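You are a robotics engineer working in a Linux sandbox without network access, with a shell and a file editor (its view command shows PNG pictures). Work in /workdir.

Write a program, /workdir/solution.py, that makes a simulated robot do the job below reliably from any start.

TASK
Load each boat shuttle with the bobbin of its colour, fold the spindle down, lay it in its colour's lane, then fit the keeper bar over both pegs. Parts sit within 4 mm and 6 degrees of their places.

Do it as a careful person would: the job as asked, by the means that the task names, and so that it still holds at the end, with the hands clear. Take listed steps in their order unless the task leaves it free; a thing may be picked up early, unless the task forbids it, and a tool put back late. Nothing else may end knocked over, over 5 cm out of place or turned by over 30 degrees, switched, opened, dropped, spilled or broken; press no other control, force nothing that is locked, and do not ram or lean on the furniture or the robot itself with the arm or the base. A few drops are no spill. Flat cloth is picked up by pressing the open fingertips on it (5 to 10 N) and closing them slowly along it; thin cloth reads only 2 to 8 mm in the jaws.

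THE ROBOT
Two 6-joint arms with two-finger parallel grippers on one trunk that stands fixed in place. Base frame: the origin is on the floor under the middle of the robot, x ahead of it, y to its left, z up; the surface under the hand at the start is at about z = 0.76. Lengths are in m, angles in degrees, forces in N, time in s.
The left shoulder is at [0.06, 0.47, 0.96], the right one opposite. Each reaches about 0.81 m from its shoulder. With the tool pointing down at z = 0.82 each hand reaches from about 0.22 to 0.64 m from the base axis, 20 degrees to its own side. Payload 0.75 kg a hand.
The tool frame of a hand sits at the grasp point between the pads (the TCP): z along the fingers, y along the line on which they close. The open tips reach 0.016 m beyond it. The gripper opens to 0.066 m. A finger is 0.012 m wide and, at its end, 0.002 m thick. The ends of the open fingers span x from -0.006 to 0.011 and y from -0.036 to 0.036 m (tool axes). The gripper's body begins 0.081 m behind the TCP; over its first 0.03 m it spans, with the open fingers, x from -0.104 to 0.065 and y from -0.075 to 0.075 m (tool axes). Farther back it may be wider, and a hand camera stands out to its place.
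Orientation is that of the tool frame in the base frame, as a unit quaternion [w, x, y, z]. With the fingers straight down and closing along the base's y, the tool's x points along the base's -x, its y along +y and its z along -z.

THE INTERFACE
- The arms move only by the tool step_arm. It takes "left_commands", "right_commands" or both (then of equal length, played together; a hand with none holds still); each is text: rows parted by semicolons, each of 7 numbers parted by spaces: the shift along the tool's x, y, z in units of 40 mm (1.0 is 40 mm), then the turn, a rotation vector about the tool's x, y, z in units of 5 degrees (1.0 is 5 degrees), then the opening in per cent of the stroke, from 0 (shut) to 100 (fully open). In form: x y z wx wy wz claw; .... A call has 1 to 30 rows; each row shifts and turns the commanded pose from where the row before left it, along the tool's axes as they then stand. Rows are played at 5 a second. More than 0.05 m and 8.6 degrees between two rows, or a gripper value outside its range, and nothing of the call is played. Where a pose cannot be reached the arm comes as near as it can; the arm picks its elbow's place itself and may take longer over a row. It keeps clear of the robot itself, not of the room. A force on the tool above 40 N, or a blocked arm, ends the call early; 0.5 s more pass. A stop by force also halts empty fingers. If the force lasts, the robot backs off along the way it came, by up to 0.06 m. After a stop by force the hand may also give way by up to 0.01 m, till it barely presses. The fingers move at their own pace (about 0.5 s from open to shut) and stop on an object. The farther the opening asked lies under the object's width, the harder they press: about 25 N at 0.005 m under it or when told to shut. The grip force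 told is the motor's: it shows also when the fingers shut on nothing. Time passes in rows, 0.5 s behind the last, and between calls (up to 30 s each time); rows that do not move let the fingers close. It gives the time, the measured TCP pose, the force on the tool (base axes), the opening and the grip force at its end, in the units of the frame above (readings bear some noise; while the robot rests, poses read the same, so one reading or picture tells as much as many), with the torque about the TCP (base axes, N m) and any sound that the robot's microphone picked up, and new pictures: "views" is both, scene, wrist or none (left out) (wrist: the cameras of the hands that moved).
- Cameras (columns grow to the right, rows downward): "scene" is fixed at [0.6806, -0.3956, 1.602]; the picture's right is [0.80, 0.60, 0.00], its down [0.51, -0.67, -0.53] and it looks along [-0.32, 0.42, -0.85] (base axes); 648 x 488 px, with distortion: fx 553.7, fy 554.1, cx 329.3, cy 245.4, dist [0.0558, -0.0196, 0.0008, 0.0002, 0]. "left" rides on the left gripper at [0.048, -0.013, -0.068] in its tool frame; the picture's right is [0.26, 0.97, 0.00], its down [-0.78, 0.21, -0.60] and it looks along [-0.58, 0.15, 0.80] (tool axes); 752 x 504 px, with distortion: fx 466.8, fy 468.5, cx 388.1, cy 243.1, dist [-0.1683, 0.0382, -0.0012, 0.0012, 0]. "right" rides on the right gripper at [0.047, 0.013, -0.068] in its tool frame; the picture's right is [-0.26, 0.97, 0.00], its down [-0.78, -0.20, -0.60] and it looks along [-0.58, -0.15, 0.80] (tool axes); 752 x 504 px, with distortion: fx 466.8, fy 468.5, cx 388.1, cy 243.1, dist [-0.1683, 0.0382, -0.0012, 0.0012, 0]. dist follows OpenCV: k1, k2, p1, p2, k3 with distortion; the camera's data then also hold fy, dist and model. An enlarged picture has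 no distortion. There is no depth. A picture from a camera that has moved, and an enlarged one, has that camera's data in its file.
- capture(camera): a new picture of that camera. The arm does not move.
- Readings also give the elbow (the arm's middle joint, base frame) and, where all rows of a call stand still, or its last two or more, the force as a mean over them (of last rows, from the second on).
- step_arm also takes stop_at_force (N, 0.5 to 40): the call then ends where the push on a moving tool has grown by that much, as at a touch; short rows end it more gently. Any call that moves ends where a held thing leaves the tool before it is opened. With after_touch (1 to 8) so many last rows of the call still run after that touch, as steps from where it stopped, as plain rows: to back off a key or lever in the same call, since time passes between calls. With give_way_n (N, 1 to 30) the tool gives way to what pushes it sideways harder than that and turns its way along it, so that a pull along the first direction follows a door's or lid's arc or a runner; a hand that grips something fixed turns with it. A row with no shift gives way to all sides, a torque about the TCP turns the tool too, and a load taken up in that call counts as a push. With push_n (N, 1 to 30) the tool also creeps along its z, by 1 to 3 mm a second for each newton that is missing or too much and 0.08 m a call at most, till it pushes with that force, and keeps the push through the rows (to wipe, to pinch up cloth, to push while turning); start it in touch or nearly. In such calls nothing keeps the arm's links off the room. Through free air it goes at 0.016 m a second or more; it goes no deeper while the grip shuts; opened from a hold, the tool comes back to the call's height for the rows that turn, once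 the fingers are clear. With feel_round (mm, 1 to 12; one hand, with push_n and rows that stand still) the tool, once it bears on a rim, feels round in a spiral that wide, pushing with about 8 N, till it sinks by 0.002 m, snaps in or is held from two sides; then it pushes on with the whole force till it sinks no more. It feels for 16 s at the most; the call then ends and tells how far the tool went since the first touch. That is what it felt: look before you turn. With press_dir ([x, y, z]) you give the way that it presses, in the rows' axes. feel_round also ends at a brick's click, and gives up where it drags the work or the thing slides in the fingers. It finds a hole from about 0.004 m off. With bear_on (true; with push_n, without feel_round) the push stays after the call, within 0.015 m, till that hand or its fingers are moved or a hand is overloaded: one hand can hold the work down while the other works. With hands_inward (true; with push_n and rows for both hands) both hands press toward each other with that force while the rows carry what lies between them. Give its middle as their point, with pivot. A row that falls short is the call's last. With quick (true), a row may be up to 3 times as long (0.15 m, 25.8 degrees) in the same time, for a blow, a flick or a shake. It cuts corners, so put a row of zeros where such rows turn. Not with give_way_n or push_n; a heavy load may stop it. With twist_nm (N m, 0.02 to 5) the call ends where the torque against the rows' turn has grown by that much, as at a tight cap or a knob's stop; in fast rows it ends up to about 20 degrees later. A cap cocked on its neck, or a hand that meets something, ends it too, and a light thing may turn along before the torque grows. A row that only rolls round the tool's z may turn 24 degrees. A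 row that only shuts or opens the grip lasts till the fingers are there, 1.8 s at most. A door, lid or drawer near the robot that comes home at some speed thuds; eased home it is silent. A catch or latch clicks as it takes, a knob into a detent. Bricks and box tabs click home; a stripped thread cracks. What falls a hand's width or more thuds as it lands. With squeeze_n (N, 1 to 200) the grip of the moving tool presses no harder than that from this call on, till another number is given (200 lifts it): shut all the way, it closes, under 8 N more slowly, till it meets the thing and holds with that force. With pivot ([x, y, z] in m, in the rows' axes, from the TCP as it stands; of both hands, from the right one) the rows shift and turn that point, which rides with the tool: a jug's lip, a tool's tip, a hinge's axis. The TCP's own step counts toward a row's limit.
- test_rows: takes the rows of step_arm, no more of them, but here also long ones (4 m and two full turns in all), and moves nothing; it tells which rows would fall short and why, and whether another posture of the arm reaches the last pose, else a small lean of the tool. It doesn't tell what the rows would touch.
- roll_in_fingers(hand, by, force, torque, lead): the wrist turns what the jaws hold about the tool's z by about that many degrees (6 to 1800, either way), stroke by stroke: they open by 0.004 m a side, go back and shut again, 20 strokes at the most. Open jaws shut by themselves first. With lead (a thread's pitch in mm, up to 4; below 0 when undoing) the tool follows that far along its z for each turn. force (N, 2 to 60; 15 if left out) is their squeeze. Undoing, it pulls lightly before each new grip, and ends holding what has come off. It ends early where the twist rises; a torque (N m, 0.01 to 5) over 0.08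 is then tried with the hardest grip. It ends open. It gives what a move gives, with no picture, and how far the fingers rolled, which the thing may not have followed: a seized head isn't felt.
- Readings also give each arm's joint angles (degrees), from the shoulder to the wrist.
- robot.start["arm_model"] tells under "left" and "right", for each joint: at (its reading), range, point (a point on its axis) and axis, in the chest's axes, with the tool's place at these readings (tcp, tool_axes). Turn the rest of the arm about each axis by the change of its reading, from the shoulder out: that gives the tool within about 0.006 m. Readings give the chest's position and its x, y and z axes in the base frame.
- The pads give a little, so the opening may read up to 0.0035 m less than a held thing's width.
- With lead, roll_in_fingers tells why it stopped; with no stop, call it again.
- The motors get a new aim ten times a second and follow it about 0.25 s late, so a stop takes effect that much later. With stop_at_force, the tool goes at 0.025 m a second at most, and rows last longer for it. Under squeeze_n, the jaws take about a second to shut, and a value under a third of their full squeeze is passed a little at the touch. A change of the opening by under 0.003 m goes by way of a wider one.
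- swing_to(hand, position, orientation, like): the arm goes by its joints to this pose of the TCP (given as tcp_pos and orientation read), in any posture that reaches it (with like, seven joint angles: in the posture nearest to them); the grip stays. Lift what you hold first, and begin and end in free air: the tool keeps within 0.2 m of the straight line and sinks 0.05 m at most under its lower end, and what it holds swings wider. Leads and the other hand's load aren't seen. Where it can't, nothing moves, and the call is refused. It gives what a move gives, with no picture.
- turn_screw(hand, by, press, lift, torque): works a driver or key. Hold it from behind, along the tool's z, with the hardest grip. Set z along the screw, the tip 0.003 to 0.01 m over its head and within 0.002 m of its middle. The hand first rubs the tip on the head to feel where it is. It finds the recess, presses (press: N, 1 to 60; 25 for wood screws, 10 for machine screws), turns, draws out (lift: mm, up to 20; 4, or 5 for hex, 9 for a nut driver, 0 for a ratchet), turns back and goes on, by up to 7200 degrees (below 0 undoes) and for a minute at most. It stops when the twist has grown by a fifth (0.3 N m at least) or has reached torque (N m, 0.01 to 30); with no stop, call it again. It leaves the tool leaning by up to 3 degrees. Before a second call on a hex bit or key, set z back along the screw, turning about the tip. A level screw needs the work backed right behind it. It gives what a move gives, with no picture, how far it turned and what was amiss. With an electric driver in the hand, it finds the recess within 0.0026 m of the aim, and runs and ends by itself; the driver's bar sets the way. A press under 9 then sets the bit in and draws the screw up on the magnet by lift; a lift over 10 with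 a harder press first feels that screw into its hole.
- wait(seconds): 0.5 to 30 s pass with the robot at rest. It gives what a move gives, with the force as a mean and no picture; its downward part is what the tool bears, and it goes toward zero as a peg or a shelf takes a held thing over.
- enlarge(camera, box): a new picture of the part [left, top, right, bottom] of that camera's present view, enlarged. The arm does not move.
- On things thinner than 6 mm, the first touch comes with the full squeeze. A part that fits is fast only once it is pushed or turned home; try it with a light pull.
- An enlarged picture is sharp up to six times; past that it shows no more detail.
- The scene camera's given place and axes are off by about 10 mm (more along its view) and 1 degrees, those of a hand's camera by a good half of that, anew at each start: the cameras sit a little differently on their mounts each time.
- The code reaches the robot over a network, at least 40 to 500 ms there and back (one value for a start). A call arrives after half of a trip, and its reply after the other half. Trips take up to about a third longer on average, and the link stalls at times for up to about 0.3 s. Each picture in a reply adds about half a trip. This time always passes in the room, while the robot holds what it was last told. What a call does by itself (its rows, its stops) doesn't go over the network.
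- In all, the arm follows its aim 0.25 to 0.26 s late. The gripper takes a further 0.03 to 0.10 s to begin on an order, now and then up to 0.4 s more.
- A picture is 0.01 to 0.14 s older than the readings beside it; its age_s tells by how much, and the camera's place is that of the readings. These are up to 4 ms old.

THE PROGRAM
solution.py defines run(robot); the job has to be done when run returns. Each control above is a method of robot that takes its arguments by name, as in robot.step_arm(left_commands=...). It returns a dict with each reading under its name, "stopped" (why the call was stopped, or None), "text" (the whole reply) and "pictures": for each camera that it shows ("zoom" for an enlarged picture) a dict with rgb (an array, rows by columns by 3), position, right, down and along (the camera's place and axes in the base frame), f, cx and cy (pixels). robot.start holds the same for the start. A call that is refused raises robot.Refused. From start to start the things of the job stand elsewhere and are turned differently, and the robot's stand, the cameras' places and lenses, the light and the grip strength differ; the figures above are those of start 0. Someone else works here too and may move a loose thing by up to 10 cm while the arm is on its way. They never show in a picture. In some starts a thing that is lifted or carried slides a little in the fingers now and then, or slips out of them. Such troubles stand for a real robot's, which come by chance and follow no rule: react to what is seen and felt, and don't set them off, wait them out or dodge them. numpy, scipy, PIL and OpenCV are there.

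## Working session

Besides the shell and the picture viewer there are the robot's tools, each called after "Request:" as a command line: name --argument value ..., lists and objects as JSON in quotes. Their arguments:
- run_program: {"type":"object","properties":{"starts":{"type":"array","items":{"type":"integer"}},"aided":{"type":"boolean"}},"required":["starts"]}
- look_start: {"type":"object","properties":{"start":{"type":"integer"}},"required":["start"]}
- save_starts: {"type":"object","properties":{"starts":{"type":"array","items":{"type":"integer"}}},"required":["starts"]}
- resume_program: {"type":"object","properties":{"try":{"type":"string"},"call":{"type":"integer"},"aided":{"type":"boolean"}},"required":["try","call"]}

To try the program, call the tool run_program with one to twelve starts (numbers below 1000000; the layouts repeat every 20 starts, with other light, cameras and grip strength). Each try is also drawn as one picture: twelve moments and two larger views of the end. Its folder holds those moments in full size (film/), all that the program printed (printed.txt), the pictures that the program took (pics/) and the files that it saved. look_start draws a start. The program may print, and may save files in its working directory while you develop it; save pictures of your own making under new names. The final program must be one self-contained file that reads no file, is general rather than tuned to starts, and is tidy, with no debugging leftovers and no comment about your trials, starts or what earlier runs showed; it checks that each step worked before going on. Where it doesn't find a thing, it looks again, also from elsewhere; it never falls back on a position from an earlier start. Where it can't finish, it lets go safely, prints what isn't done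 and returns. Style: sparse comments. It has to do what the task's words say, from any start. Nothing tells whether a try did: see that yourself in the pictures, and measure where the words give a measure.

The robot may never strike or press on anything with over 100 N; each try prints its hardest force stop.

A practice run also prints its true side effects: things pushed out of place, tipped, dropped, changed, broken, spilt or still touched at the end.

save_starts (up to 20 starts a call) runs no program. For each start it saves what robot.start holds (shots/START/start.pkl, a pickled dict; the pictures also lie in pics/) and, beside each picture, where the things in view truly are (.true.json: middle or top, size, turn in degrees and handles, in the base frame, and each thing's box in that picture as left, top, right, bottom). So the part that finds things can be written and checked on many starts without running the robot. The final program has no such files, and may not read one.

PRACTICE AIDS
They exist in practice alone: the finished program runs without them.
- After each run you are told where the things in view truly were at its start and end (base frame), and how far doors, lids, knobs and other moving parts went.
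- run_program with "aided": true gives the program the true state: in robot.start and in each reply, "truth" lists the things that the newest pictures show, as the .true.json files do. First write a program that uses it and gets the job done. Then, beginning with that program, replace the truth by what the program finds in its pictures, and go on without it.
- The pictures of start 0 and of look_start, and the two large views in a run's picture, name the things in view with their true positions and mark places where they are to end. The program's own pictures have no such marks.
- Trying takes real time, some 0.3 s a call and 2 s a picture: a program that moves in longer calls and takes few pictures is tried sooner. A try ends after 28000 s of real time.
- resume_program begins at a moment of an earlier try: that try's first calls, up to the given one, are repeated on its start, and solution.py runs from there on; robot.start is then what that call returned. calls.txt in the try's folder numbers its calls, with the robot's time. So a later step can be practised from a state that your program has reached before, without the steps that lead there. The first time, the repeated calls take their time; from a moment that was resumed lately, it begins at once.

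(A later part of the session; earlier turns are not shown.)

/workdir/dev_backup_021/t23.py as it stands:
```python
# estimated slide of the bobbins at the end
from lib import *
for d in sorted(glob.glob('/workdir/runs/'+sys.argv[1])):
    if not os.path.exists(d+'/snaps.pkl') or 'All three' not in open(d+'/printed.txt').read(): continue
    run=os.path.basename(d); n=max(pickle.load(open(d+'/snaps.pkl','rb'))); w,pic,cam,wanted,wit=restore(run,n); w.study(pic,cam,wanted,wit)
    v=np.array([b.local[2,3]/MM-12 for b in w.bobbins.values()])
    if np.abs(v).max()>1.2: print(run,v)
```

Request:
run_program --starts '[118,133,142,143,144,145,146,147,148,149]' --aided true

```text
start 118: the program ran to its end; ended at 508 s after 312 calls; force stops 0; side effects: none; picture: runs/029_start118/film.png
truly, at the start (base frame, m): shuttle rack middle [0.399, 0.17, 0.789], turned -97.0 degrees; purple boat shuttle middle [0.413, 0.405, 0.773], turned -177.0 degrees; purple weft bobbin middle [0.471, -0.019, 0.814], turned -98.0 degrees; yellow boat shuttle middle [0.457, 0.473, 0.773], turned -3.0 degrees; yellow weft bobbin middle [0.352, -0.002, 0.814], turned -98.0 degrees; teal boat shuttle middle [0.382, 0.335, 0.773], turned 178.0 degrees; teal weft bobbin middle [0.412, -0.01, 0.814], turned -98.0 degrees; keeper bar middle [0.412, -0.115, 0.767], turned -25.0 degrees; teal shuttle spindle middle [0.434, 0.333, 0.805], turned to 90.0 degrees (shut 0.0, open 90.0); purple shuttle spindle middle [0.465, 0.408, 0.805], turned to 90.0 degrees (shut 0.0, open 90.0); peg board middle [0.412, -0.01, 0.778], turned -98.0 degrees; yellow shuttle spindle middle [0.405, 0.476, 0.805], turned to 90.0 degrees (shut 0.0, open 90.0); yarn scale tare button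 middle [0.594, 0.255, 0.781], slid to -0.0 (shut 0.0, open 0.002); yarn scale middle [0.68, 0.31, 0.771], turned -90.0 degrees
truly, at the end (base frame, m): shuttle rack middle [0.399, 0.17, 0.789], turned -97.0 degrees; purple boat shuttle middle [0.404, 0.225, 0.783], turned 173.0 degrees; purple weft bobbin middle [0.403, 0.226, 0.785], turned -98.0 degrees; yellow boat shuttle middle [0.4, 0.171, 0.783], turned -7.0 degrees; yellow weft bobbin middle [0.402, 0.17, 0.785], turned 84.0 degrees; teal boat shuttle middle [0.392, 0.114, 0.783], turned 173.0 degrees; teal weft bobbin middle [0.39, 0.114, 0.785], turned -97.0 degrees; keeper bar middle [0.4, 0.169, 0.806], turned 83.0 degrees; purple shuttle spindle middle [0.427, 0.223, 0.786], turned to -0.0 degrees (shut 0.0, open 90.0); yellow shuttle spindle middle [0.377, 0.173, 0.786], turned to -0.0 degrees (shut 0.0, open 90.0); taut yarn hank middle [0.626, -0.5, 0.813], turned -90.0 degrees
truly, parts that move: teal shuttle spindle turns from 0 (shut) to 90 (open) degrees: 90 at the start, -0 to 90 on the way, -0 at the end; purple shuttle spindle turns from 0 (shut) to 90 (open) degrees: 90 at the start, -0 to 90 on the way, -0 at the end; yellow shuttle spindle turns from 0 (shut) to 90 (open) degrees: 90 at the start, -0 to 90 on the way, -0 at the end; yarn scale tare button slides from 0 (shut) to 2 (open) mm: -0 at the start, -0 to -0 on the way, -0 at the end
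Setback: the bar does not slide over the pegs
Setback: the bar slipped out of the fingers
All three shuttles are loaded and laid, and the bar is fitted.

start 133: the program ran to its end; ended at 632 s after 341 calls; force stops 0; side effects: none; picture: runs/029_start133/film.png
truly, at the start (base frame, m): shuttle rack middle [0.395, 0.125, 0.789], turned -97.0 degrees; purple boat shuttle middle [0.373, 0.35, 0.773], turned -172.0 degrees; purple weft bobbin middle [0.468, -0.041, 0.814], turned -80.0 degrees; yellow boat shuttle middle [0.408, 0.412, 0.773], turned 180.0 degrees; yellow weft bobbin middle [0.349, -0.061, 0.814], turned -80.0 degrees; teal boat shuttle middle [0.408, 0.28, 0.773], turned 180.0 degrees; teal weft bobbin middle [0.409, -0.051, 0.814], turned -80.0 degrees; keeper bar middle [0.342, -0.217, 0.767], turned 89.0 degrees; teal shuttle spindle middle [0.46, 0.28, 0.805], turned to 90.0 degrees (shut 0.0, open 90.0); peg board middle [0.409, -0.051, 0.778], turned -80.0 degrees; purple shuttle spindle middle [0.425, 0.358, 0.805], turned to 90.0 degrees (shut 0.0, open 90.0); yellow shuttle spindle middle [0.46, 0.412, 0.805], turned to 90.0 degrees (shut 0.0, open 90.0); yarn scale tare button middle [0.594, 0.205, 0.781], slid to -0.0 (shut 0.0, open 0.002)
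truly, at the end (base frame, m): shuttle rack middle [0.395, 0.126, 0.789], turned -97.0 degrees; purple boat shuttle middle [0.401, 0.181, 0.783], turned 173.0 degrees; purple weft bobbin middle [0.399, 0.181, 0.785], turned -96.0 degrees; yellow boat shuttle middle [0.394, 0.126, 0.783], turned 173.0 degrees; yellow weft bobbin middle [0.392, 0.126, 0.785], turned -97.0 degrees; teal boat shuttle middle [0.387, 0.07, 0.783], turned 173.0 degrees; teal weft bobbin middle [0.386, 0.07, 0.785], turned -97.0 degrees; keeper bar middle [0.395, 0.126, 0.806], turned -97.0 degrees; purple shuttle spindle middle [0.424, 0.179, 0.786], turned to -0.0 degrees (shut 0.0, open 90.0); taut yarn hank middle [0.626, -0.55, 0.813], turned -90.0 degrees; yellow shuttle spindle middle [0.417, 0.123, 0.786], turned to -0.0 degrees (shut 0.0, open 90.0)
truly, parts that move: teal shuttle spindle turns from 0 (shut) to 90 (open) degrees: 90 at the start, -0 to 90 on the way, -0 at the end; purple shuttle spindle turns from 0 (shut) to 90 (open) degrees: 90 at the start, -0 to 90 on the way, -0 at the end; yellow shuttle spindle turns from 0 (shut) to 90 (open) degrees: 90 at the start, -0 to 90 on the way, -0 at the end; yarn scale tare button slides from 0 (shut) to 2 (open) mm: -0 at the start, -0 to -0 on the way, -0 at the end
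Setback: the teal shuttle slipped out of the fingers
Setback: the left arm stopped: stopped in row 1 (left hand): the held thing left the tool; the commanded pose is now the measured one
Setback: the right arm stopped: stopped in row 1 (right hand): the held thing left the tool; the commanded pose is now the measured one
All three shuttles are loaded and laid, and the bar is fitted.

start 142: the program ran to its end; ended at 735 s after 328 calls; force stops 0; side effects: none; picture: runs/029_start142/film.png
truly, at the start (base frame, m): shuttle rack middle [0.448, 0.117, 0.789], turned -87.0 degrees; purple boat shuttle middle [0.453, 0.339, 0.773], turned 179.0 degrees; purple weft bobbin middle [0.494, -0.078, 0.814], turned -101.0 degrees; yellow boat shuttle middle [0.482, 0.427, 0.773], turned -179.0 degrees; yellow weft bobbin middle [0.376, -0.055, 0.814], turned -101.0 degrees; teal boat shuttle middle [0.429, 0.277, 0.773], turned -180.0 degrees; teal weft bobbin middle [0.435, -0.066, 0.814], turned -101.0 degrees; keeper bar middle [0.46, -0.235, 0.767], turned -50.0 degrees; peg board middle [0.435, -0.066, 0.778], turned -101.0 degrees; teal shuttle spindle middle [0.481, 0.277, 0.805], turned to 90.0 degrees (shut 0.0, open 90.0); purple shuttle spindle middle [0.505, 0.339, 0.805], turned to 90.0 degrees (shut 0.0, open 90.0); yellow shuttle spindle middle [0.534, 0.428, 0.805], turned to 90.0 degrees (shut 0.0, open 90.0)
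truly, at the end (base frame, m): shuttle rack middle [0.448, 0.117, 0.789], turned -87.0 degrees; purple boat shuttle middle [0.444, 0.173, 0.783], turned -177.0 degrees; purple weft bobbin middle [0.442, 0.173, 0.785], turned -87.0 degrees; yellow boat shuttle middle [0.449, 0.116, 0.783], turned -177.0 degrees; yellow weft bobbin middle [0.446, 0.116, 0.785], turned -87.0 degrees; teal boat shuttle middle [0.45, 0.061, 0.783], turned -177.0 degrees; teal weft bobbin middle [0.448, 0.061, 0.785], turned -86.0 degrees; keeper bar middle [0.448, 0.117, 0.806], turned -87.0 degrees; purple shuttle spindle middle [0.467, 0.175, 0.786], turned to -0.0 degrees (shut 0.0, open 90.0)
truly, parts that move: teal shuttle spindle turns from 0 (shut) to 90 (open) degrees: 90 at the start, -0 to 90 on the way, -0 at the end; purple shuttle spindle turns from 0 (shut) to 90 (open) degrees: 90 at the start, -0 to 90 on the way, -0 at the end; yellow shuttle spindle turns from 0 (shut) to 90 (open) degrees: 90 at the start, -0 to 90 on the way, -0 at the end; yarn scale tare button slides from 0 (shut) to 2 (open) mm: -0 at the start, -0 to -0 on the way, -0 at the end
Setback: the bar slipped out of the fingers
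All three shuttles are loaded and laid, and the bar is fitted.

start 143: the program ran to its end; ended at 996 s after 439 calls; force stops 0; side effects: none; picture: runs/029_start143/film.png
truly, at the start (base frame, m): shuttle rack middle [0.402, 0.108, 0.789], turned 92.0 degrees; purple boat shuttle middle [0.382, 0.342, 0.773], turned 180.0 degrees; purple weft bobbin middle [0.444, -0.071, 0.814], turned -85.0 degrees; yellow boat shuttle middle [0.382, 0.43, 0.773], turned -178.0 degrees; yellow weft bobbin middle [0.325, -0.081, 0.814], turned -85.0 degrees; teal boat shuttle middle [0.396, 0.268, 0.773], turned 173.0 degrees; teal weft bobbin middle [0.385, -0.076, 0.814], turned -85.0 degrees; keeper bar middle [0.441, -0.238, 0.767], turned 129.0 degrees; peg board middle [0.385, -0.076, 0.778], turned -85.0 degrees; teal shuttle spindle middle [0.448, 0.261, 0.805], turned to 90.0 degrees (shut 0.0, open 90.0); purple shuttle spindle middle [0.434, 0.342, 0.805], turned to 90.0 degrees (shut 0.0, open 90.0); yarn scale tare button middle [0.594, 0.205, 0.781], slid to -0.0 (shut 0.0, open 0.002); yellow shuttle spindle middle [0.434, 0.432, 0.805], turned to 90.0 degrees (shut 0.0, open 90.0)
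truly, at the end (base frame, m): shuttle rack middle [0.402, 0.107, 0.789], turned 92.0 degrees; purple boat shuttle middle [0.404, 0.052, 0.783], turned -178.0 degrees; purple weft bobbin middle [0.401, 0.052, 0.785], turned 92.0 degrees; yellow boat shuttle middle [0.4, 0.106, 0.783], turned -178.0 degrees; yellow weft bobbin middle [0.398, 0.106, 0.785], turned 92.0 degrees; teal boat shuttle middle [0.376, 0.372, 0.778], turned 31.0 degrees; teal weft bobbin middle [0.385, 0.372, 0.777], turned -61.0 degrees; keeper bar middle [0.441, -0.238, 0.767], turned 129.0 degrees; peg board middle [0.385, -0.072, 0.778], turned -87.0 degrees; taut yarn hank middle [0.626, -0.55, 0.813], turned -90.0 degrees; purple shuttle spindle middle [0.426, 0.053, 0.786], turned to -0.0 degrees (shut 0.0, open 90.0); yarn snippet middle [0.737, -0.445, 0.761]; yarn end middle [0.762, -0.418, 0.769]; yarn end middle [0.755, -0.443, 0.77]; yellow shuttle spindle middle [0.423, 0.107, 0.786], turned to -0.0 degrees (shut 0.0, open 90.0)
truly, parts that move: teal shuttle spindle turns from 0 (shut) to 90 (open) degrees: 90 at the start, -0 to 90 on the way, 0.2 at the end; purple shuttle spindle turns from 0 (shut) to 90 (open) degrees: 90 at the start, -0 to 90 on the way, -0 at the end; yarn scale tare button slides from 0 (shut) to 2 (open) mm: -0 at the start, -0 to -0 on the way, -0 at the end; yellow shuttle spindle turns from 0 (shut) to 90 (open) degrees: 90 at the start, -0 to 90 on the way, -0 at the end
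Setback: the purple bobbin does not slide on
Setback: the teal shuttle slipped out of the fingers
Setback: the teal shuttle lies overturned
Setback: cannot find the teal bobbin
Not done: turn the teal shuttle upright; fit the keeper bar

start 144: the program ran to its end; ended at 754 s after 338 calls; force stops 0; side effects: none; picture: runs/029_start144/film.png
truly, at the start (base frame, m): shuttle rack middle [0.384, 0.099, 0.789], turned -88.0 degrees; purple boat shuttle middle [0.414, 0.345, 0.773], turned -178.0 degrees; purple weft bobbin middle [0.432, -0.073, 0.814], turned -92.0 degrees; yellow boat shuttle middle [0.404, 0.428, 0.773], turned 176.0 degrees; yellow weft bobbin middle [0.312, -0.07, 0.814], turned -92.0 degrees; teal boat shuttle middle [0.398, 0.277, 0.773], turned 178.0 degrees; teal weft bobbin middle [0.372, -0.072, 0.814], turned -92.0 degrees; keeper bar middle [0.409, -0.21, 0.767], turned -157.0 degrees; teal shuttle spindle middle [0.45, 0.275, 0.805], turned to 90.0 degrees (shut 0.0, open 90.0); peg board middle [0.372, -0.072, 0.778], turned -92.0 degrees; purple shuttle spindle middle [0.466, 0.347, 0.805], turned to 90.0 degrees (shut 0.0, open 90.0); yarn scale tare button middle [0.594, 0.205, 0.781], slid to -0.0 (shut 0.0, open 0.002); yellow shuttle spindle middle [0.456, 0.424, 0.805], turned to 90.0 degrees (shut 0.0, open 90.0); yarn scale middle [0.68, 0.26, 0.771], turned -90.0 degrees
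truly, at the end (base frame, m): shuttle rack middle [0.384, 0.099, 0.789], turned -88.0 degrees; purple boat shuttle middle [0.382, 0.154, 0.783], turned -178.0 degrees; purple weft bobbin middle [0.38, 0.154, 0.785], turned -88.0 degrees; yellow boat shuttle middle [0.385, 0.098, 0.783], turned -178.0 degrees; yellow weft bobbin middle [0.383, 0.098, 0.785], turned -88.0 degrees; teal boat shuttle middle [0.387, 0.043, 0.783], turned 2.0 degrees; teal weft bobbin middle [0.389, 0.043, 0.785], turned -88.0 degrees; keeper bar middle [0.384, 0.098, 0.806], turned -88.0 degrees; taut yarn hank middle [0.626, -0.55, 0.813], turned -90.0 degrees; purple shuttle spindle middle [0.405, 0.155, 0.786], turned to -0.0 degrees (shut 0.0, open 90.0)
truly, parts that move: teal shuttle spindle turns from 0 (shut) to 90 (open) degrees: 90 at the start, -0 to 90 on the way, -0 at the end; purple shuttle spindle turns from 0 (shut) to 90 (open) degrees: 90 at the start, -0 to 90 on the way, -0 at the end; yarn scale tare button slides from 0 (shut) to 2 (open) mm: -0 at the start, -0 to -0 on the way, -0 at the end; yellow shuttle spindle turns from 0 (shut) to 90 (open) degrees: 90 at the start, -0 to 90 on the way, -0 at the end
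Setback: the teal shuttle slipped out of the fingers
Setback: the teal shuttle lies overturned
All three shuttles are loaded and laid, and the bar is fitted.

start 145: the program ran to its end; ended at 672 s after 356 calls; force stops 0; side effects: none; picture: runs/029_start145/film.png
truly, at the start (base frame, m): shuttle rack middle [0.358, 0.115, 0.789], turned -90.0 degrees; purple boat shuttle middle [0.343, 0.351, 0.773], turned 177.0 degrees; purple weft bobbin middle [0.422, -0.047, 0.814], turned -74.0 degrees; yellow boat shuttle middle [0.386, 0.427, 0.773], turned 3.0 degrees; yellow weft bobbin middle [0.306, -0.079, 0.814], turned -74.0 degrees; teal boat shuttle middle [0.35, 0.273, 0.773], turned -173.0 degrees; teal weft bobbin middle [0.364, -0.063, 0.814], turned -74.0 degrees; keeper bar middle [0.352, -0.212, 0.767], turned 143.0 degrees; teal shuttle spindle middle [0.402, 0.28, 0.805], turned to 90.0 degrees (shut 0.0, open 90.0); purple shuttle spindle middle [0.395, 0.348, 0.805], turned to 90.0 degrees (shut 0.0, open 90.0); peg board middle [0.364, -0.063, 0.778], turned -74.0 degrees; yarn scale tare button middle [0.544, 0.205, 0.781], slid to -0.0 (shut 0.0, open 0.002); yellow shuttle spindle middle [0.335, 0.424, 0.805], turned to 90.0 degrees (shut 0.0, open 90.0); yarn scale middle [0.63, 0.26, 0.771], turned -90.0 degrees
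truly, at the end (base frame, m): shuttle rack middle [0.358, 0.115, 0.789], turned -90.0 degrees; purple boat shuttle middle [0.357, 0.17, 0.783], turned 180.0 degrees; purple weft bobbin middle [0.355, 0.17, 0.785], turned -90.0 degrees; yellow boat shuttle middle [0.357, 0.116, 0.783], turned 0.0 degrees; yellow weft bobbin middle [0.36, 0.116, 0.785], turned -90.0 degrees; teal boat shuttle middle [0.357, 0.058, 0.783], turned -180.0 degrees; teal weft bobbin middle [0.355, 0.058, 0.785], turned -90.0 degrees; keeper bar middle [0.357, 0.116, 0.806], turned -90.0 degrees; taut yarn hank middle [0.576, -0.55, 0.813], turned -90.0 degrees; purple shuttle spindle middle [0.38, 0.17, 0.786], turned to -0.0 degrees (shut 0.0, open 90.0); yellow shuttle spindle middle [0.334, 0.116, 0.786], turned to -0.0 degrees (shut 0.0, open 90.0)
truly, parts that move: teal shuttle spindle turns from 0 (shut) to 90 (open) degrees: 90 at the start, -0 to 90 on the way, -0 at the end; purple shuttle spindle turns from 0 (shut) to 90 (open) degrees: 90 at the start, -0 to 90 on the way, -0 at the end; yarn scale tare button slides from 0 (shut) to 2 (open) mm: -0 at the start, -0 to -0 on the way, -0 at the end; yellow shuttle spindle turns from 0 (shut) to 90 (open) degrees: 90 at the start, -0 to 90 on the way, -0 at the end
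Setback: the bar slipped out of the fingers
Setback: the bar lies overturned
All three shuttles are loaded and laid, and the bar is fitted.

start 146: the program ran to its end; ended at 604 s after 329 calls; force stops 0; side effects: none; picture: runs/029_start146/film.png
truly, at the start (base frame, m): shuttle rack middle [0.362, 0.083, 0.789], turned 178.0 degrees; purple boat shuttle middle [0.324, 0.301, 0.773], turned 175.0 degrees; purple weft bobbin middle [0.432, -0.092, 0.814], turned -87.0 degrees; yellow boat shuttle middle [0.354, 0.38, 0.773], turned 177.0 degrees; yellow weft bobbin middle [0.312, -0.098, 0.814], turned -87.0 degrees; teal boat shuttle middle [0.358, 0.23, 0.773], turned 180.0 degrees; teal weft bobbin middle [0.372, -0.095, 0.814], turned -87.0 degrees; keeper bar middle [0.376, -0.277, 0.767], turned -38.0 degrees; peg board middle [0.372, -0.095, 0.778], turned -87.0 degrees; teal shuttle spindle middle [0.41, 0.23, 0.805], turned to 90.0 degrees (shut 0.0, open 90.0); purple shuttle spindle middle [0.376, 0.296, 0.805], turned to 90.0 degrees (shut 0.0, open 90.0); yarn scale tare button middle [0.544, 0.155, 0.781], slid to -0.0 (shut 0.0, open 0.002); yellow shuttle spindle middle [0.406, 0.378, 0.805], turned to 90.0 degrees (shut 0.0, open 90.0); yarn scale middle [0.63, 0.21, 0.771], turned -90.0 degrees
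truly, at the end (base frame, m): shuttle rack middle [0.361, 0.082, 0.789], turned 177.0 degrees; purple boat shuttle middle [0.418, 0.078, 0.783], turned 87.0 degrees; purple weft bobbin middle [0.418, 0.079, 0.785], turned 177.0 degrees; yellow boat shuttle middle [0.362, 0.081, 0.783], turned 87.0 degrees; yellow weft bobbin middle [0.362, 0.083, 0.785], turned 178.0 degrees; teal boat shuttle middle [0.305, 0.085, 0.783], turned 87.0 degrees; teal weft bobbin middle [0.305, 0.087, 0.785], turned 177.0 degrees; keeper bar middle [0.361, 0.081, 0.806], turned -3.0 degrees; taut yarn hank middle [0.576, -0.6, 0.813], turned -90.0 degrees
truly, parts that move: teal shuttle spindle turns from 0 (shut) to 90 (open) degrees: 90 at the start, -0 to 90 on the way, -0 at the end; purple shuttle spindle turns from 0 (shut) to 90 (open) degrees: 90 at the start, -0 to 90 on the way, -0 at the end; yarn scale tare button slides from 0 (shut) to 2 (open) mm: -0 at the start, -0 to -0 on the way, -0 at the end; yellow shuttle spindle turns from 0 (shut) to 90 (open) degrees: 90 at the start, -0 to 90 on the way, -0 at the end
Setback: the bar slipped out of the fingers
All three shuttles are loaded and laid, and the bar is fitted.

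start 147: the program ran to its end; ended at 667 s after 329 calls; force stops 0; side effects: none; picture: runs/029_start147/film.png
truly, at the start (base frame, m): shuttle rack middle [0.403, 0.133, 0.789], turned -91.0 degrees; purple boat shuttle middle [0.408, 0.346, 0.773], turned 180.0 degrees; purple weft bobbin middle [0.444, -0.06, 0.814], turned -89.0 degrees; yellow boat shuttle middle [0.365, 0.418, 0.773], turned 8.0 degrees; yellow weft bobbin middle [0.324, -0.062, 0.814], turned -89.0 degrees; teal boat shuttle middle [0.397, 0.287, 0.773], turned 176.0 degrees; teal weft bobbin middle [0.384, -0.061, 0.814], turned -89.0 degrees; keeper bar middle [0.457, -0.216, 0.768], turned -152.0 degrees; teal shuttle spindle middle [0.449, 0.283, 0.805], turned to 90.0 degrees (shut 0.0, open 90.0); purple shuttle spindle middle [0.46, 0.346, 0.805], turned to 90.0 degrees (shut 0.0, open 90.0); yellow shuttle spindle middle [0.313, 0.411, 0.805], turned to 90.0 degrees (shut 0.0, open 90.0); peg board middle [0.384, -0.061, 0.778], turned -89.0 degrees; yarn scale tare button middle [0.591, 0.213, 0.781], slid to -0.0 (shut 0.0, open 0.002); yarn scale middle [0.677, 0.269, 0.771], turned -90.0 degrees
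truly, at the end (base frame, m): shuttle rack middle [0.403, 0.132, 0.789], turned -91.0 degrees; purple boat shuttle middle [0.406, 0.188, 0.783], turned 179.0 degrees; purple weft bobbin middle [0.404, 0.188, 0.785], turned -91.0 degrees; yellow boat shuttle middle [0.402, 0.132, 0.783], turned 179.0 degrees; yellow weft bobbin middle [0.4, 0.132, 0.785], turned 89.0 degrees; teal boat shuttle middle [0.403, 0.076, 0.783], turned 179.0 degrees; teal weft bobbin middle [0.4, 0.076, 0.785], turned -91.0 degrees; keeper bar middle [0.404, 0.132, 0.806], turned 89.0 degrees; purple shuttle spindle middle [0.428, 0.187, 0.786], turned to -0.0 degrees (shut 0.0, open 90.0); taut yarn hank middle [0.626, -0.55, 0.813], turned -90.0 degrees; yellow shuttle spindle middle [0.425, 0.131, 0.786], turned to -0.0 degrees (shut 0.0, open 90.0)
truly, parts that move: teal shuttle spindle turns from 0 (shut) to 90 (open) degrees: 90 at the start, -0 to 90 on the way, -0 at the end; purple shuttle spindle turns from 0 (shut) to 90 (open) degrees: 90 at the start, -0 to 90 on the way, -0 at the end; yellow shuttle spindle turns from 0 (shut) to 90 (open) degrees: 90 at the start, -0 to 90 on the way, -0 at the end; yarn scale tare button slides from 0 (shut) to 2 (open) mm: -0 at the start, -0 to -0 on the way, -0 at the end
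Setback: the purple shuttle slipped out of the fingers
All three shuttles are loaded and laid, and the bar is fitted.

start 148: the program ran to its end; ended at 608 s after 334 calls; force stops 0; side effects: none; picture: runs/029_start148/film.png
truly, at the start (base frame, m): shuttle rack middle [0.408, 0.101, 0.789], turned -93.0 degrees; purple boat shuttle middle [0.406, 0.369, 0.773], turned 174.0 degrees; purple weft bobbin middle [0.458, -0.079, 0.814], turned -95.0 degrees; yellow boat shuttle middle [0.407, 0.434, 0.773], turned 179.0 degrees; yellow weft bobbin middle [0.338, -0.068, 0.814], turned -95.0 degrees; teal boat shuttle middle [0.417, 0.279, 0.773], turned -169.0 degrees; teal weft bobbin middle [0.398, -0.074, 0.814], turned -95.0 degrees; keeper bar middle [0.384, -0.209, 0.767], turned -27.0 degrees; peg board middle [0.398, -0.074, 0.778], turned -95.0 degrees; teal shuttle spindle middle [0.468, 0.289, 0.805], turned to 90.0 degrees (shut 0.0, open 90.0); purple shuttle spindle middle [0.458, 0.363, 0.805], turned to 90.0 degrees (shut 0.0, open 90.0); yarn scale tare button middle [0.594, 0.205, 0.781], slid to -0.0 (shut 0.0, open 0.002); yellow shuttle spindle middle [0.459, 0.433, 0.805], turned to 90.0 degrees (shut 0.0, open 90.0); yarn scale middle [0.68, 0.26, 0.771], turned -90.0 degrees
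truly, at the end (base frame, m): shuttle rack middle [0.413, 0.071, 0.789], turned -92.0 degrees; purple boat shuttle middle [0.414, 0.127, 0.783], turned 178.0 degrees; purple weft bobbin middle [0.412, 0.127, 0.785], turned 88.0 degrees; yellow boat shuttle middle [0.412, 0.072, 0.783], turned 178.0 degrees; yellow weft bobbin middle [0.41, 0.071, 0.785], turned 88.0 degrees; teal boat shuttle middle [0.41, 0.015, 0.783], turned 178.0 degrees; teal weft bobbin middle [0.406, 0.014, 0.785], turned 88.0 degrees; keeper bar middle [0.413, 0.071, 0.806], turned 88.0 degrees; taut yarn hank middle [0.626, -0.55, 0.813], turned -90.0 degrees
truly, parts that move: teal shuttle spindle turns from 0 (shut) to 90 (open) degrees: 90 at the start, -0 to 90 on the way, -0 at the end; purple shuttle spindle turns from 0 (shut) to 90 (open) degrees: 90 at the start, -0 to 90 on the way, -0 at the end; yarn scale tare button slides from 0 (shut) to 2 (open) mm: -0 at the start, -0 to -0 on the way, -0 at the end; yellow shuttle spindle turns from 0 (shut) to 90 (open) degrees: 90 at the start, -0 to 90 on the way, -0 at the end
Setback: the teal shuttle slipped out of the fingers
All three shuttles are loaded and laid, and the bar is fitted.

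start 149: the program ran to its end; ended at 749 s after 396 calls; force stops 0; side effects: none; picture: runs/029_start149/film.png
truly, at the start (base frame, m): shuttle rack middle [0.411, 0.104, 0.789], turned -90.0 degrees; purple boat shuttle middle [0.404, 0.346, 0.773], turned -175.0 degrees; purple weft bobbin middle [0.482, -0.052, 0.814], turned -75.0 degrees; yellow boat shuttle middle [0.406, 0.421, 0.773], turned 178.0 degrees; yellow weft bobbin middle [0.366, -0.082, 0.814], turned -75.0 degrees; teal boat shuttle middle [0.396, 0.271, 0.773], turned -170.0 degrees; teal weft bobbin middle [0.424, -0.067, 0.814], turned -75.0 degrees; keeper bar middle [0.385, -0.23, 0.767], turned -23.0 degrees; teal shuttle spindle middle [0.447, 0.28, 0.805], turned to 90.0 degrees (shut 0.0, open 90.0); peg board middle [0.424, -0.067, 0.778], turned -75.0 degrees; purple shuttle spindle middle [0.455, 0.35, 0.805], turned to 90.0 degrees (shut 0.0, open 90.0); yarn scale tare button middle [0.594, 0.205, 0.781], slid to -0.0 (shut 0.0, open 0.002); yellow shuttle spindle middle [0.458, 0.419, 0.805], turned to 90.0 degrees (shut 0.0, open 90.0)
truly, at the end (base frame, m): shuttle rack middle [0.411, 0.103, 0.789], turned -90.0 degrees; purple boat shuttle middle [0.412, 0.16, 0.783], turned -180.0 degrees; purple weft bobbin middle [0.41, 0.16, 0.785], turned -90.0 degrees; yellow boat shuttle middle [0.411, 0.103, 0.783], turned 180.0 degrees; yellow weft bobbin middle [0.409, 0.103, 0.785], turned 90.0 degrees; teal boat shuttle middle [0.411, 0.047, 0.783], turned 0.0 degrees; teal weft bobbin middle [0.413, 0.047, 0.785], turned -90.0 degrees; keeper bar middle [0.411, 0.104, 0.806], turned 90.0 degrees; taut yarn hank middle [0.626, -0.55,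 0.813], turned -90.0 degrees; purple shuttle spindle middle [0.435, 0.16, 0.786], turned to -0.0 degrees (shut 0.0, open 90.0)
truly, parts that move: teal shuttle spindle turns from 0 (shut) to 90 (open) degrees: 90 at the start, -0 to 90 on the way, -0 at the end; purple shuttle spindle turns from 0 (shut) to 90 (open) degrees: 90 at the start, -0 to 90 on the way, -0 at the end; yarn scale tare button slides from 0 (shut) to 2 (open) mm: -0 at the start, -0 to -0 on the way, -0 at the end; yellow shuttle spindle turns from 0 (shut) to 90 (open) degrees: 90 at the start, -0 to 90 on the way, -0 at the end
Setback: the left arm cannot reach
Setback: the teal shuttle slipped out of the fingers
Setback: the teal shuttle lies overturned
Setback: the left arm stopped: stopped in row 7 (left hand): the held thing left the tool; the commanded pose is now the measured one
All three shuttles are loaded and laid, and the bar is fitted.
```

```bash
cd /workdir; sed -n '/LET GO/,$p' runs/029_start143/log.txt | grep -v "pic .*MISS:te[sb][ho] *$" | cut -c1-130 | head -90; echo; grep -n -E "ra\[[^]]*![0-9!]+ [0-9][0-9]\.|LET GO|ra\[[^]]*NEW" runs/029_start148/log.txt | cut -c1-160; echo; grep -B8 -A3 "cannot reach" runs/029_start149/log.txt | cut -c1-160; grep -B9 -A3 "does not slide" runs/029_start118/log.txt | cut -c1-160
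```

```text
188   399 LET GO Shuttle [0.38 0.2  0.88]
192   408 SETBACK lay the teal shuttle slipped out of the fingers
192   408 recover
195   415   pic scene ra[374/397 x9 0.8mm 0.0d] yesh[127/127 x14 0.7mm 0.0d] push[127/127 x19 0.9mm 0.1d] yebo[65/79 x17 0.8mm 0.2
195   415 lay teal shuttle
196   415   pic scene ra[384/397 x1 0.5mm 0.0d]
198   415 OVERTURNED teal shuttle 2
198   415   pic scene tesh[74/77 x14NEW 12.0mm 1.7d]
198   415 SETBACK lay the teal shuttle lies overturned
198   415 recover
199   415   pic scene ra[375/397 x7 0.7mm 0.0d] yesh[127/127 x11 0.6mm 0.0d] tesh[74/76 x8 1.0mm 0.1d] push[127/127 x13 0.8mm 0.1d
199   415 turn_up teal shuttle
200   415   pic scene tesh[66/76 x9 1.5mm 0.5d]
202   436   pic left tesh[68/68 x1 0.7mm 0.8d]
203   436   pic scene tesh[68/76 x5 1.2mm 0.8d]
204   444 pick left teal shuttle rack
206   448   pic scene tesh[55/66 x4 0.7mm 0.6d]
207   451   pic left tesh[37/37 x2 0.7mm 0.1d]
209   455   pic left tesh[40/40 x1 0.3mm 0.1d]
210   456   settle 1 [-0.91  0.58 -1.67]
211   458   grip (0,) -> 35.0 33.2 tilt 0 q [ 27.  27. 108.   1.  46.  31.]
213   460   pic left tesh[28/28 x1 0.9mm 0.4d]
213   460 set_down left teal shuttle
215   464   pic scene tesh[32/33 x23 2.4mm 4.8d]
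216   466   pic left tesh[27/27 x2 0.8mm 0.2d]
219   472   grip (45,) -> 45.1 0.1 tilt 0 q [ 33.  24. 112.   1.  44.  33.]
222   477   pic scene  hid:tesh
223   477 OVERTURNED teal shuttle 2
223   477   pic scene tesh[76/77 x12NEW 12.4mm 1.9d]
223   477 turn_up teal shuttle
224   477   pic scene tesh[77/77 x4 1.9mm 0.6d]
226   492   pic left tesh[62/68 x0 1.1mm 0.5d]
227   492   pic scene tesh[76/77 x3 1.8mm 0.3d]
228   500 pick left teal shuttle rack
230   506   pic scene tesh[57/68 x2 0.7mm 0.5d]
231   508   pic left tesh[37/37 x1 0.4mm 0.1d]
233   513   pic left tesh[40/40 x4 0.8mm 0.2d]
233   513   settle 0 [-1.04 -0.42 -1.46]
234   514   grip (0,) -> 35.1 32.7 tilt 1 q [ 33.  24. 113.   2.  43.  32.]
236   517   pic left tesh[33/33 x0 0.6mm 0.8d]
236   517 set_down left teal shuttle
238   520   pic scene tesh[31/33 x2!30 2.8mm 4.7d]
239   522   pic left tesh[32/33 x20 2.8mm 4.0d]
242   528   grip (45,) -> 45.3 0.0 tilt 1 q [ 32.  24. 113.   3.  43.  31.]
245   533   pic scene  hid:tesh
246   533 OVERTURNED teal shuttle 2
246   533   pic scene tesh[76/77 x9NEW 10.7mm 1.5d]
246   533 lay purple shuttle
247   533   pic scene ra[385/397 x2 0.5mm 0.0d]
248   533   pic scene push[122/127 x1 0.1mm 0.0d]
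248   533 pick left purple shuttle rack
250   550   pic scene push[97/97 x0 0.1mm 0.0d]
251   554   pic left push[101/102 x3 0.3mm 0.2d]
253   557   pic left push[103/106 x5 0.5mm 0.3d]
254   559   settle 1 [ 0.05  0.77 -0.36]
255   560   grip (0,) -> 35.1 32.8 tilt 1 q [ 22.  18. 126.   2.  37.  19.]
257   563   pic left push[100/102 x1 0.7mm 0.6d]
259   568   pic scene ra[304/319 x1 0.5mm 0.0d] push[80/81 x5 0.5mm 1.1d]
260   571   pic left ra[67/70 x2 0.3mm 0.1d] push[95/103 x4 0.7mm 0.2d]
262   573   pic scene ra[316/328 x1 0.4mm 0.0d] push[81/81 x8 0.3mm 1.0d]
263   576   pic left ra[73/81 x2 0.3mm 0.1d] push[102/104 x4 0.4mm 0.3d]
264   578   settle 1 [-0.6  -1.12 -0.1  -0.62 -0.99  0.37]
265   579 stage (-2.5, 7) [-2.82 -3.45  5.46 -9.59  1.15  0.03] [-7.8, 10.5, 0.9]
266   581 stage (2, 7) [-0.58  0.2   8.79 -9.39  1.27  0.24] [-7.3, 11.5, 0.7]
267   584 stage (2, 3, 0.3) [ 0.23 -0.15  0.89 -3.14  0.39  0.26] [6.9, -9.5, 1.1]
268   586 stage (0.5, -0.5, 0) [ 0.04  0.07 -0.33 -0.05  0.19  0.18] [5.3, -8.5, 0.8]
269   586   pic scene ra[273/282 x0!41 0.9mm 0.3d] push[79/81 x1 0.4mm 0.6d]
269   586 held [ 0.4  -0.81 -0.3  -0.1   0.17 -0.11]
270   590   grip (45,) -> 45.2 0.0 tilt 1 q [52. 45. 71.  2. 64. 54.]
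272   593   pic left ra[122/130 x2 0.4mm 0.1d] push[100/103 x1 0.9mm 0.7d]
273   593   pic scene ra[299/311 x1 0.4mm 0.0d] push[111/111 x5 0.4mm 1.2d] pubo[40/44 x5 0.2mm 0.3d]
273   593 laid [ 0.58 -0.53 -0.23  0.07  0.1  -0.11] 0.34265958832605925
273   593 lay yellow shuttle
274   593   pic scene ra[299/311 x0 0.3mm 0.0d]
275   593   pic scene yesh[124/127 x1 0.2mm 0.0d]
275   593 pick left yellow shuttle rack
277   602   pic scene yesh[59/59 x1 0.1mm 0.1d]
278   605   pic left yesh[88/88 x1 0.5mm 0.2d]
280   608   pic left yesh[92/94 x13 1.5mm 0.2d]
280   608   settle 0 [ 0.21 -0.1  -0.17]
281   610   grip (0,) -> 35.1 33.1 tilt 0 q [  7.  18. 125.   1.  37.   8.]
283   613   pic left yesh[90/90 x1 0.5mm 0.5d]
285   619   pic scene ra[218/228 x0 0.4mm 0.0d] yesh[62/66 x5 0.9mm 0.6d]
286   622   pic left yesh[85/90 x2 0.2mm 0.1d] hid:ra
288   625   pic scene ra[177/208 x0 0.3mm 0.0d] yesh[76/76 x5 0.4mm 0.8d]
289   628   pic left ra[57/61 x2 0.5mm 0.1d] yesh[90/90 x1 0.4mm 0.4d]
290   631   settle 1 [ 1.17 -0.04 -0.64  1.17 -0.38 -0.2 ]
291   632 stage (-2.5, 7) [-3.1  -3.16  5.74 -9.84  1.11  0.05] [-6.8, 8.6, 0.7]
292   633 stage (2, 7) [  0.53  -0.45   6.04 -10.06   1.31   0.17] [2.0, -0.4, -3.4]
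293   636 stage (2, 3, 0.3) [ 1.11  0.49  0.77 -3.    0.32  0.1 ] [6.7, -7.5, -1.8]

2:  3     6   pic scene ra[373/397 x2NEW 2.4mm 1.6d] yesh[126/127 x1NEW 2.6mm 1.0d] tesh[123/126 x2NEW 2.2mm 2.3d] push[126/126 x1NEW 2.2mm 1.5d] yebo[85/90 x1N
8: 11    24   pic scene ra[370/397 x26!6265 30.8mm 0.7d]
154:185   332 LET GO Shuttle [0.42 0.22 0.87]

124   215 load purple bobbin
125   215   pic scene push[96/96 x0 0.1mm 0.1d]
126   215   pic scene push[96/96 x0 0.1mm 0.1d]
127   215   pic scene pubo[86/87 x7 0.7mm 0.1d]
127   215 pick left purple bobbin purple shuttle
129   224   pic scene pubo[86/87 x5 0.4mm 0.1d]
130   225   pic left pubo[51/51 x8 1.3mm 0.7d]
132   228   pic left pubo[38/49 x0NEW 1.8mm 0.5d]
132   228 SETBACK pick the left arm cannot reach
132   228 recover
135   236   pic scene ra[381/397 x14 1.4mm 0.1d] yesh[114/124 x10 1.4mm 0.1d] tesh[125/126 x9 1.2mm 0.2d] push[123/124 x8 1.2mm 0.1d] yebo[36/44 x1 0.4mm 0.3d] 
135   236 load purple bobbin
253   397   settle 0 [ 0.81 -0.27 -0.64]
254   398   grip (0,) -> 19.2 21.5 tilt 28 q [  66.   63.   44.  -21.   53. -132.]
256   400   pic left ba[23/23 x1 0.8mm 0.3d]
259   409   pic scene ra[141/150 x0 0.6mm 0.0d] ba[97/106 x8 1.5mm 0.4d]
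260   412   pic left ra[36/46 x3 0.6mm 0.1d] ba[21/23 x2 0.9mm 0.2d]
262   413   pic scene ra[140/149 x0 0.7mm 0.0d] ba[93/104 x5 0.6mm 0.3d]
263   416   pic left ra[32/40 x2 0.4mm 0.1d] ba[22/23 x1 0.7mm 0.2d]
268   421   settle 5 [ 1.24 -1.62 -0.26  1.4  -1.67 -3.01]
269   422 height 14 [ 2.69 -3.55  7.44  3.05 -3.62  4.33] [-6.7, 7.5, 5.9]
269   422 SETBACK fit_bar the bar does not slide over the pegs
269   422 recover
271   429 LET GO Bar [0.37 0.4  1.05]
272   430 TEXT heard: thud
```

```bash
cd /workdir; sed -n '/^29[5-9] /,$p' runs/029_start143/log.txt | grep -v " pic " | cut -c1-130 | head -40; grep -E "^30[0-9] " runs/029_start143/log.txt | cut -c1-100; python3 dev/t23.py 029_start143 227 'teal shuttle' 2>&1 | cut -c1-200 | head -70
```

```text
295   638 held [ 1.05  0.61 -0.09 -0.13  0.18 -0.03]
296   642   grip (45,) -> 44.9 0.0 tilt 0 q [46. 41. 80.  1. 60. 49.]
299   644 laid [ 1.45  0.96 -0.16  0.22 -0.01  0.08] -0.14165924448380451
299   644 turn_up teal shuttle
303   652 pick left teal shuttle rack
308   674   settle 0 [-0.77 -0.66  0.51]
309   676   grip (0,) -> 35.0 33.1 tilt 1 q [ 33.  24. 112.   2.  44.  32.]
311   679 set_down left teal shuttle
317   696   grip (45,) -> 45.0 0.0 tilt 56 q [ 59.  27. 138. -81.  57.  74.]
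322   704 OVERTURNED teal shuttle 2
322   704 turn_up teal shuttle
326   717 pick left teal shuttle rack
334   737   settle 3 [-0.29  0.09 -0.13]
335   738   grip (0,) -> 35.0 33.2 tilt 0 q [ 24.  21. 118.   1.  42. -36.]
337   741 set_down left teal shuttle
343   758   grip (45,) -> 44.8 0.0 tilt 54 q [-13.  27. 138.  96.  52. -72.]
348   766 OVERTURNED teal shuttle 2
348   766 turn_up teal shuttle
352   778 pick left teal shuttle rack
360   798   settle 3 [0.79 0.1  0.13]
361   800   grip (0,) -> 35.0 33.0 tilt 0 q [ 20.  20. 119.   1.  41.  49.]
363   803 set_down left teal shuttle
369   820   grip (45,) -> 45.2 0.0 tilt 54 q [ 57.  27. 137. -81.  55.  71.]
374   828 OVERTURNED teal shuttle 2
374   828 turn_up teal shuttle
378   842 OVERTURNED teal shuttle 2
378   842 pick left teal shuttle rack
383   863   settle 0 [-0.5  -0.15 -0.92]
384   865   grip (0,) -> 34.8 33.1 tilt 1 q [ 21.  19. 122.   2.  40. 141.]
386   868 set_down left teal shuttle
394   895   grip (45,) -> 45.4 0.4 tilt 54 q [-11.  26. 144. 103.  52. -78.]
399   903 OVERTURNED teal shuttle 1
399   903 survey
439   995 SETBACK survey cannot find the teal bobbin
439   995 END cpu 292 pics 229
300   644   pic scene tesh[73/77 x3 0.9mm 0.4d]
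302   652   pic left tesh[62/68 x0 2.0mm 0.4d]
303   652   pic scene tesh[76/77 x4 1.9mm 0.4d]
303   652 pick left teal shuttle rack
305   663   pic scene tesh[54/68 x2 0.7mm 0.5d]
306   670   pic left tesh[36/36 x2 0.3mm 0.2d]
308   674   pic left tesh[40/40 x4 0.7mm 0.2d]
308   674   settle 0 [-0.77 -0.66  0.51]
309   676   grip (0,) -> 35.0 33.1 tilt 1 q [ 33.  24. 112.   2.  44.  32.]
[0.38 0.24 0.79] [[-1.   -0.01  0.  ]
 [-0.01  1.   -0.02]
 [-0.   -0.02 -1.  ]] 2
[ 133.   -105.8     0.47    0.31    0.84   88.66] [151.94  14.7   -0.74]
2
-1.4 left {'fingers': 1} 59
inf
inf
inf
inf
inf
inf
inf
inf
right {'ik': 60} 0
bench [ 0.28 -0.36] [0.53 0.43]
rack [0.4  0.09 0.76] 91.756986733502
yellow shuttle [0.38 0.41 0.76] -178.41909133040676
teal shuttle [0.38 0.24 0.79] -179.57880363630633
purple shuttle [0.38 0.32 0.76] 177.42418300237594
yellow bobbin [0.42 0.41 0.77] -136.56611336289262
teal bobbin [0.42 0.24 0.77] 94.35336556668189
purple bobbin [0.42 0.32 0.77] -140.34436606618297
bar [ 0.44 -0.26  0.76] 129.07744006487758
[0.38 0.25 0.79] 0
[0.38 0.23 0.79] 180
```

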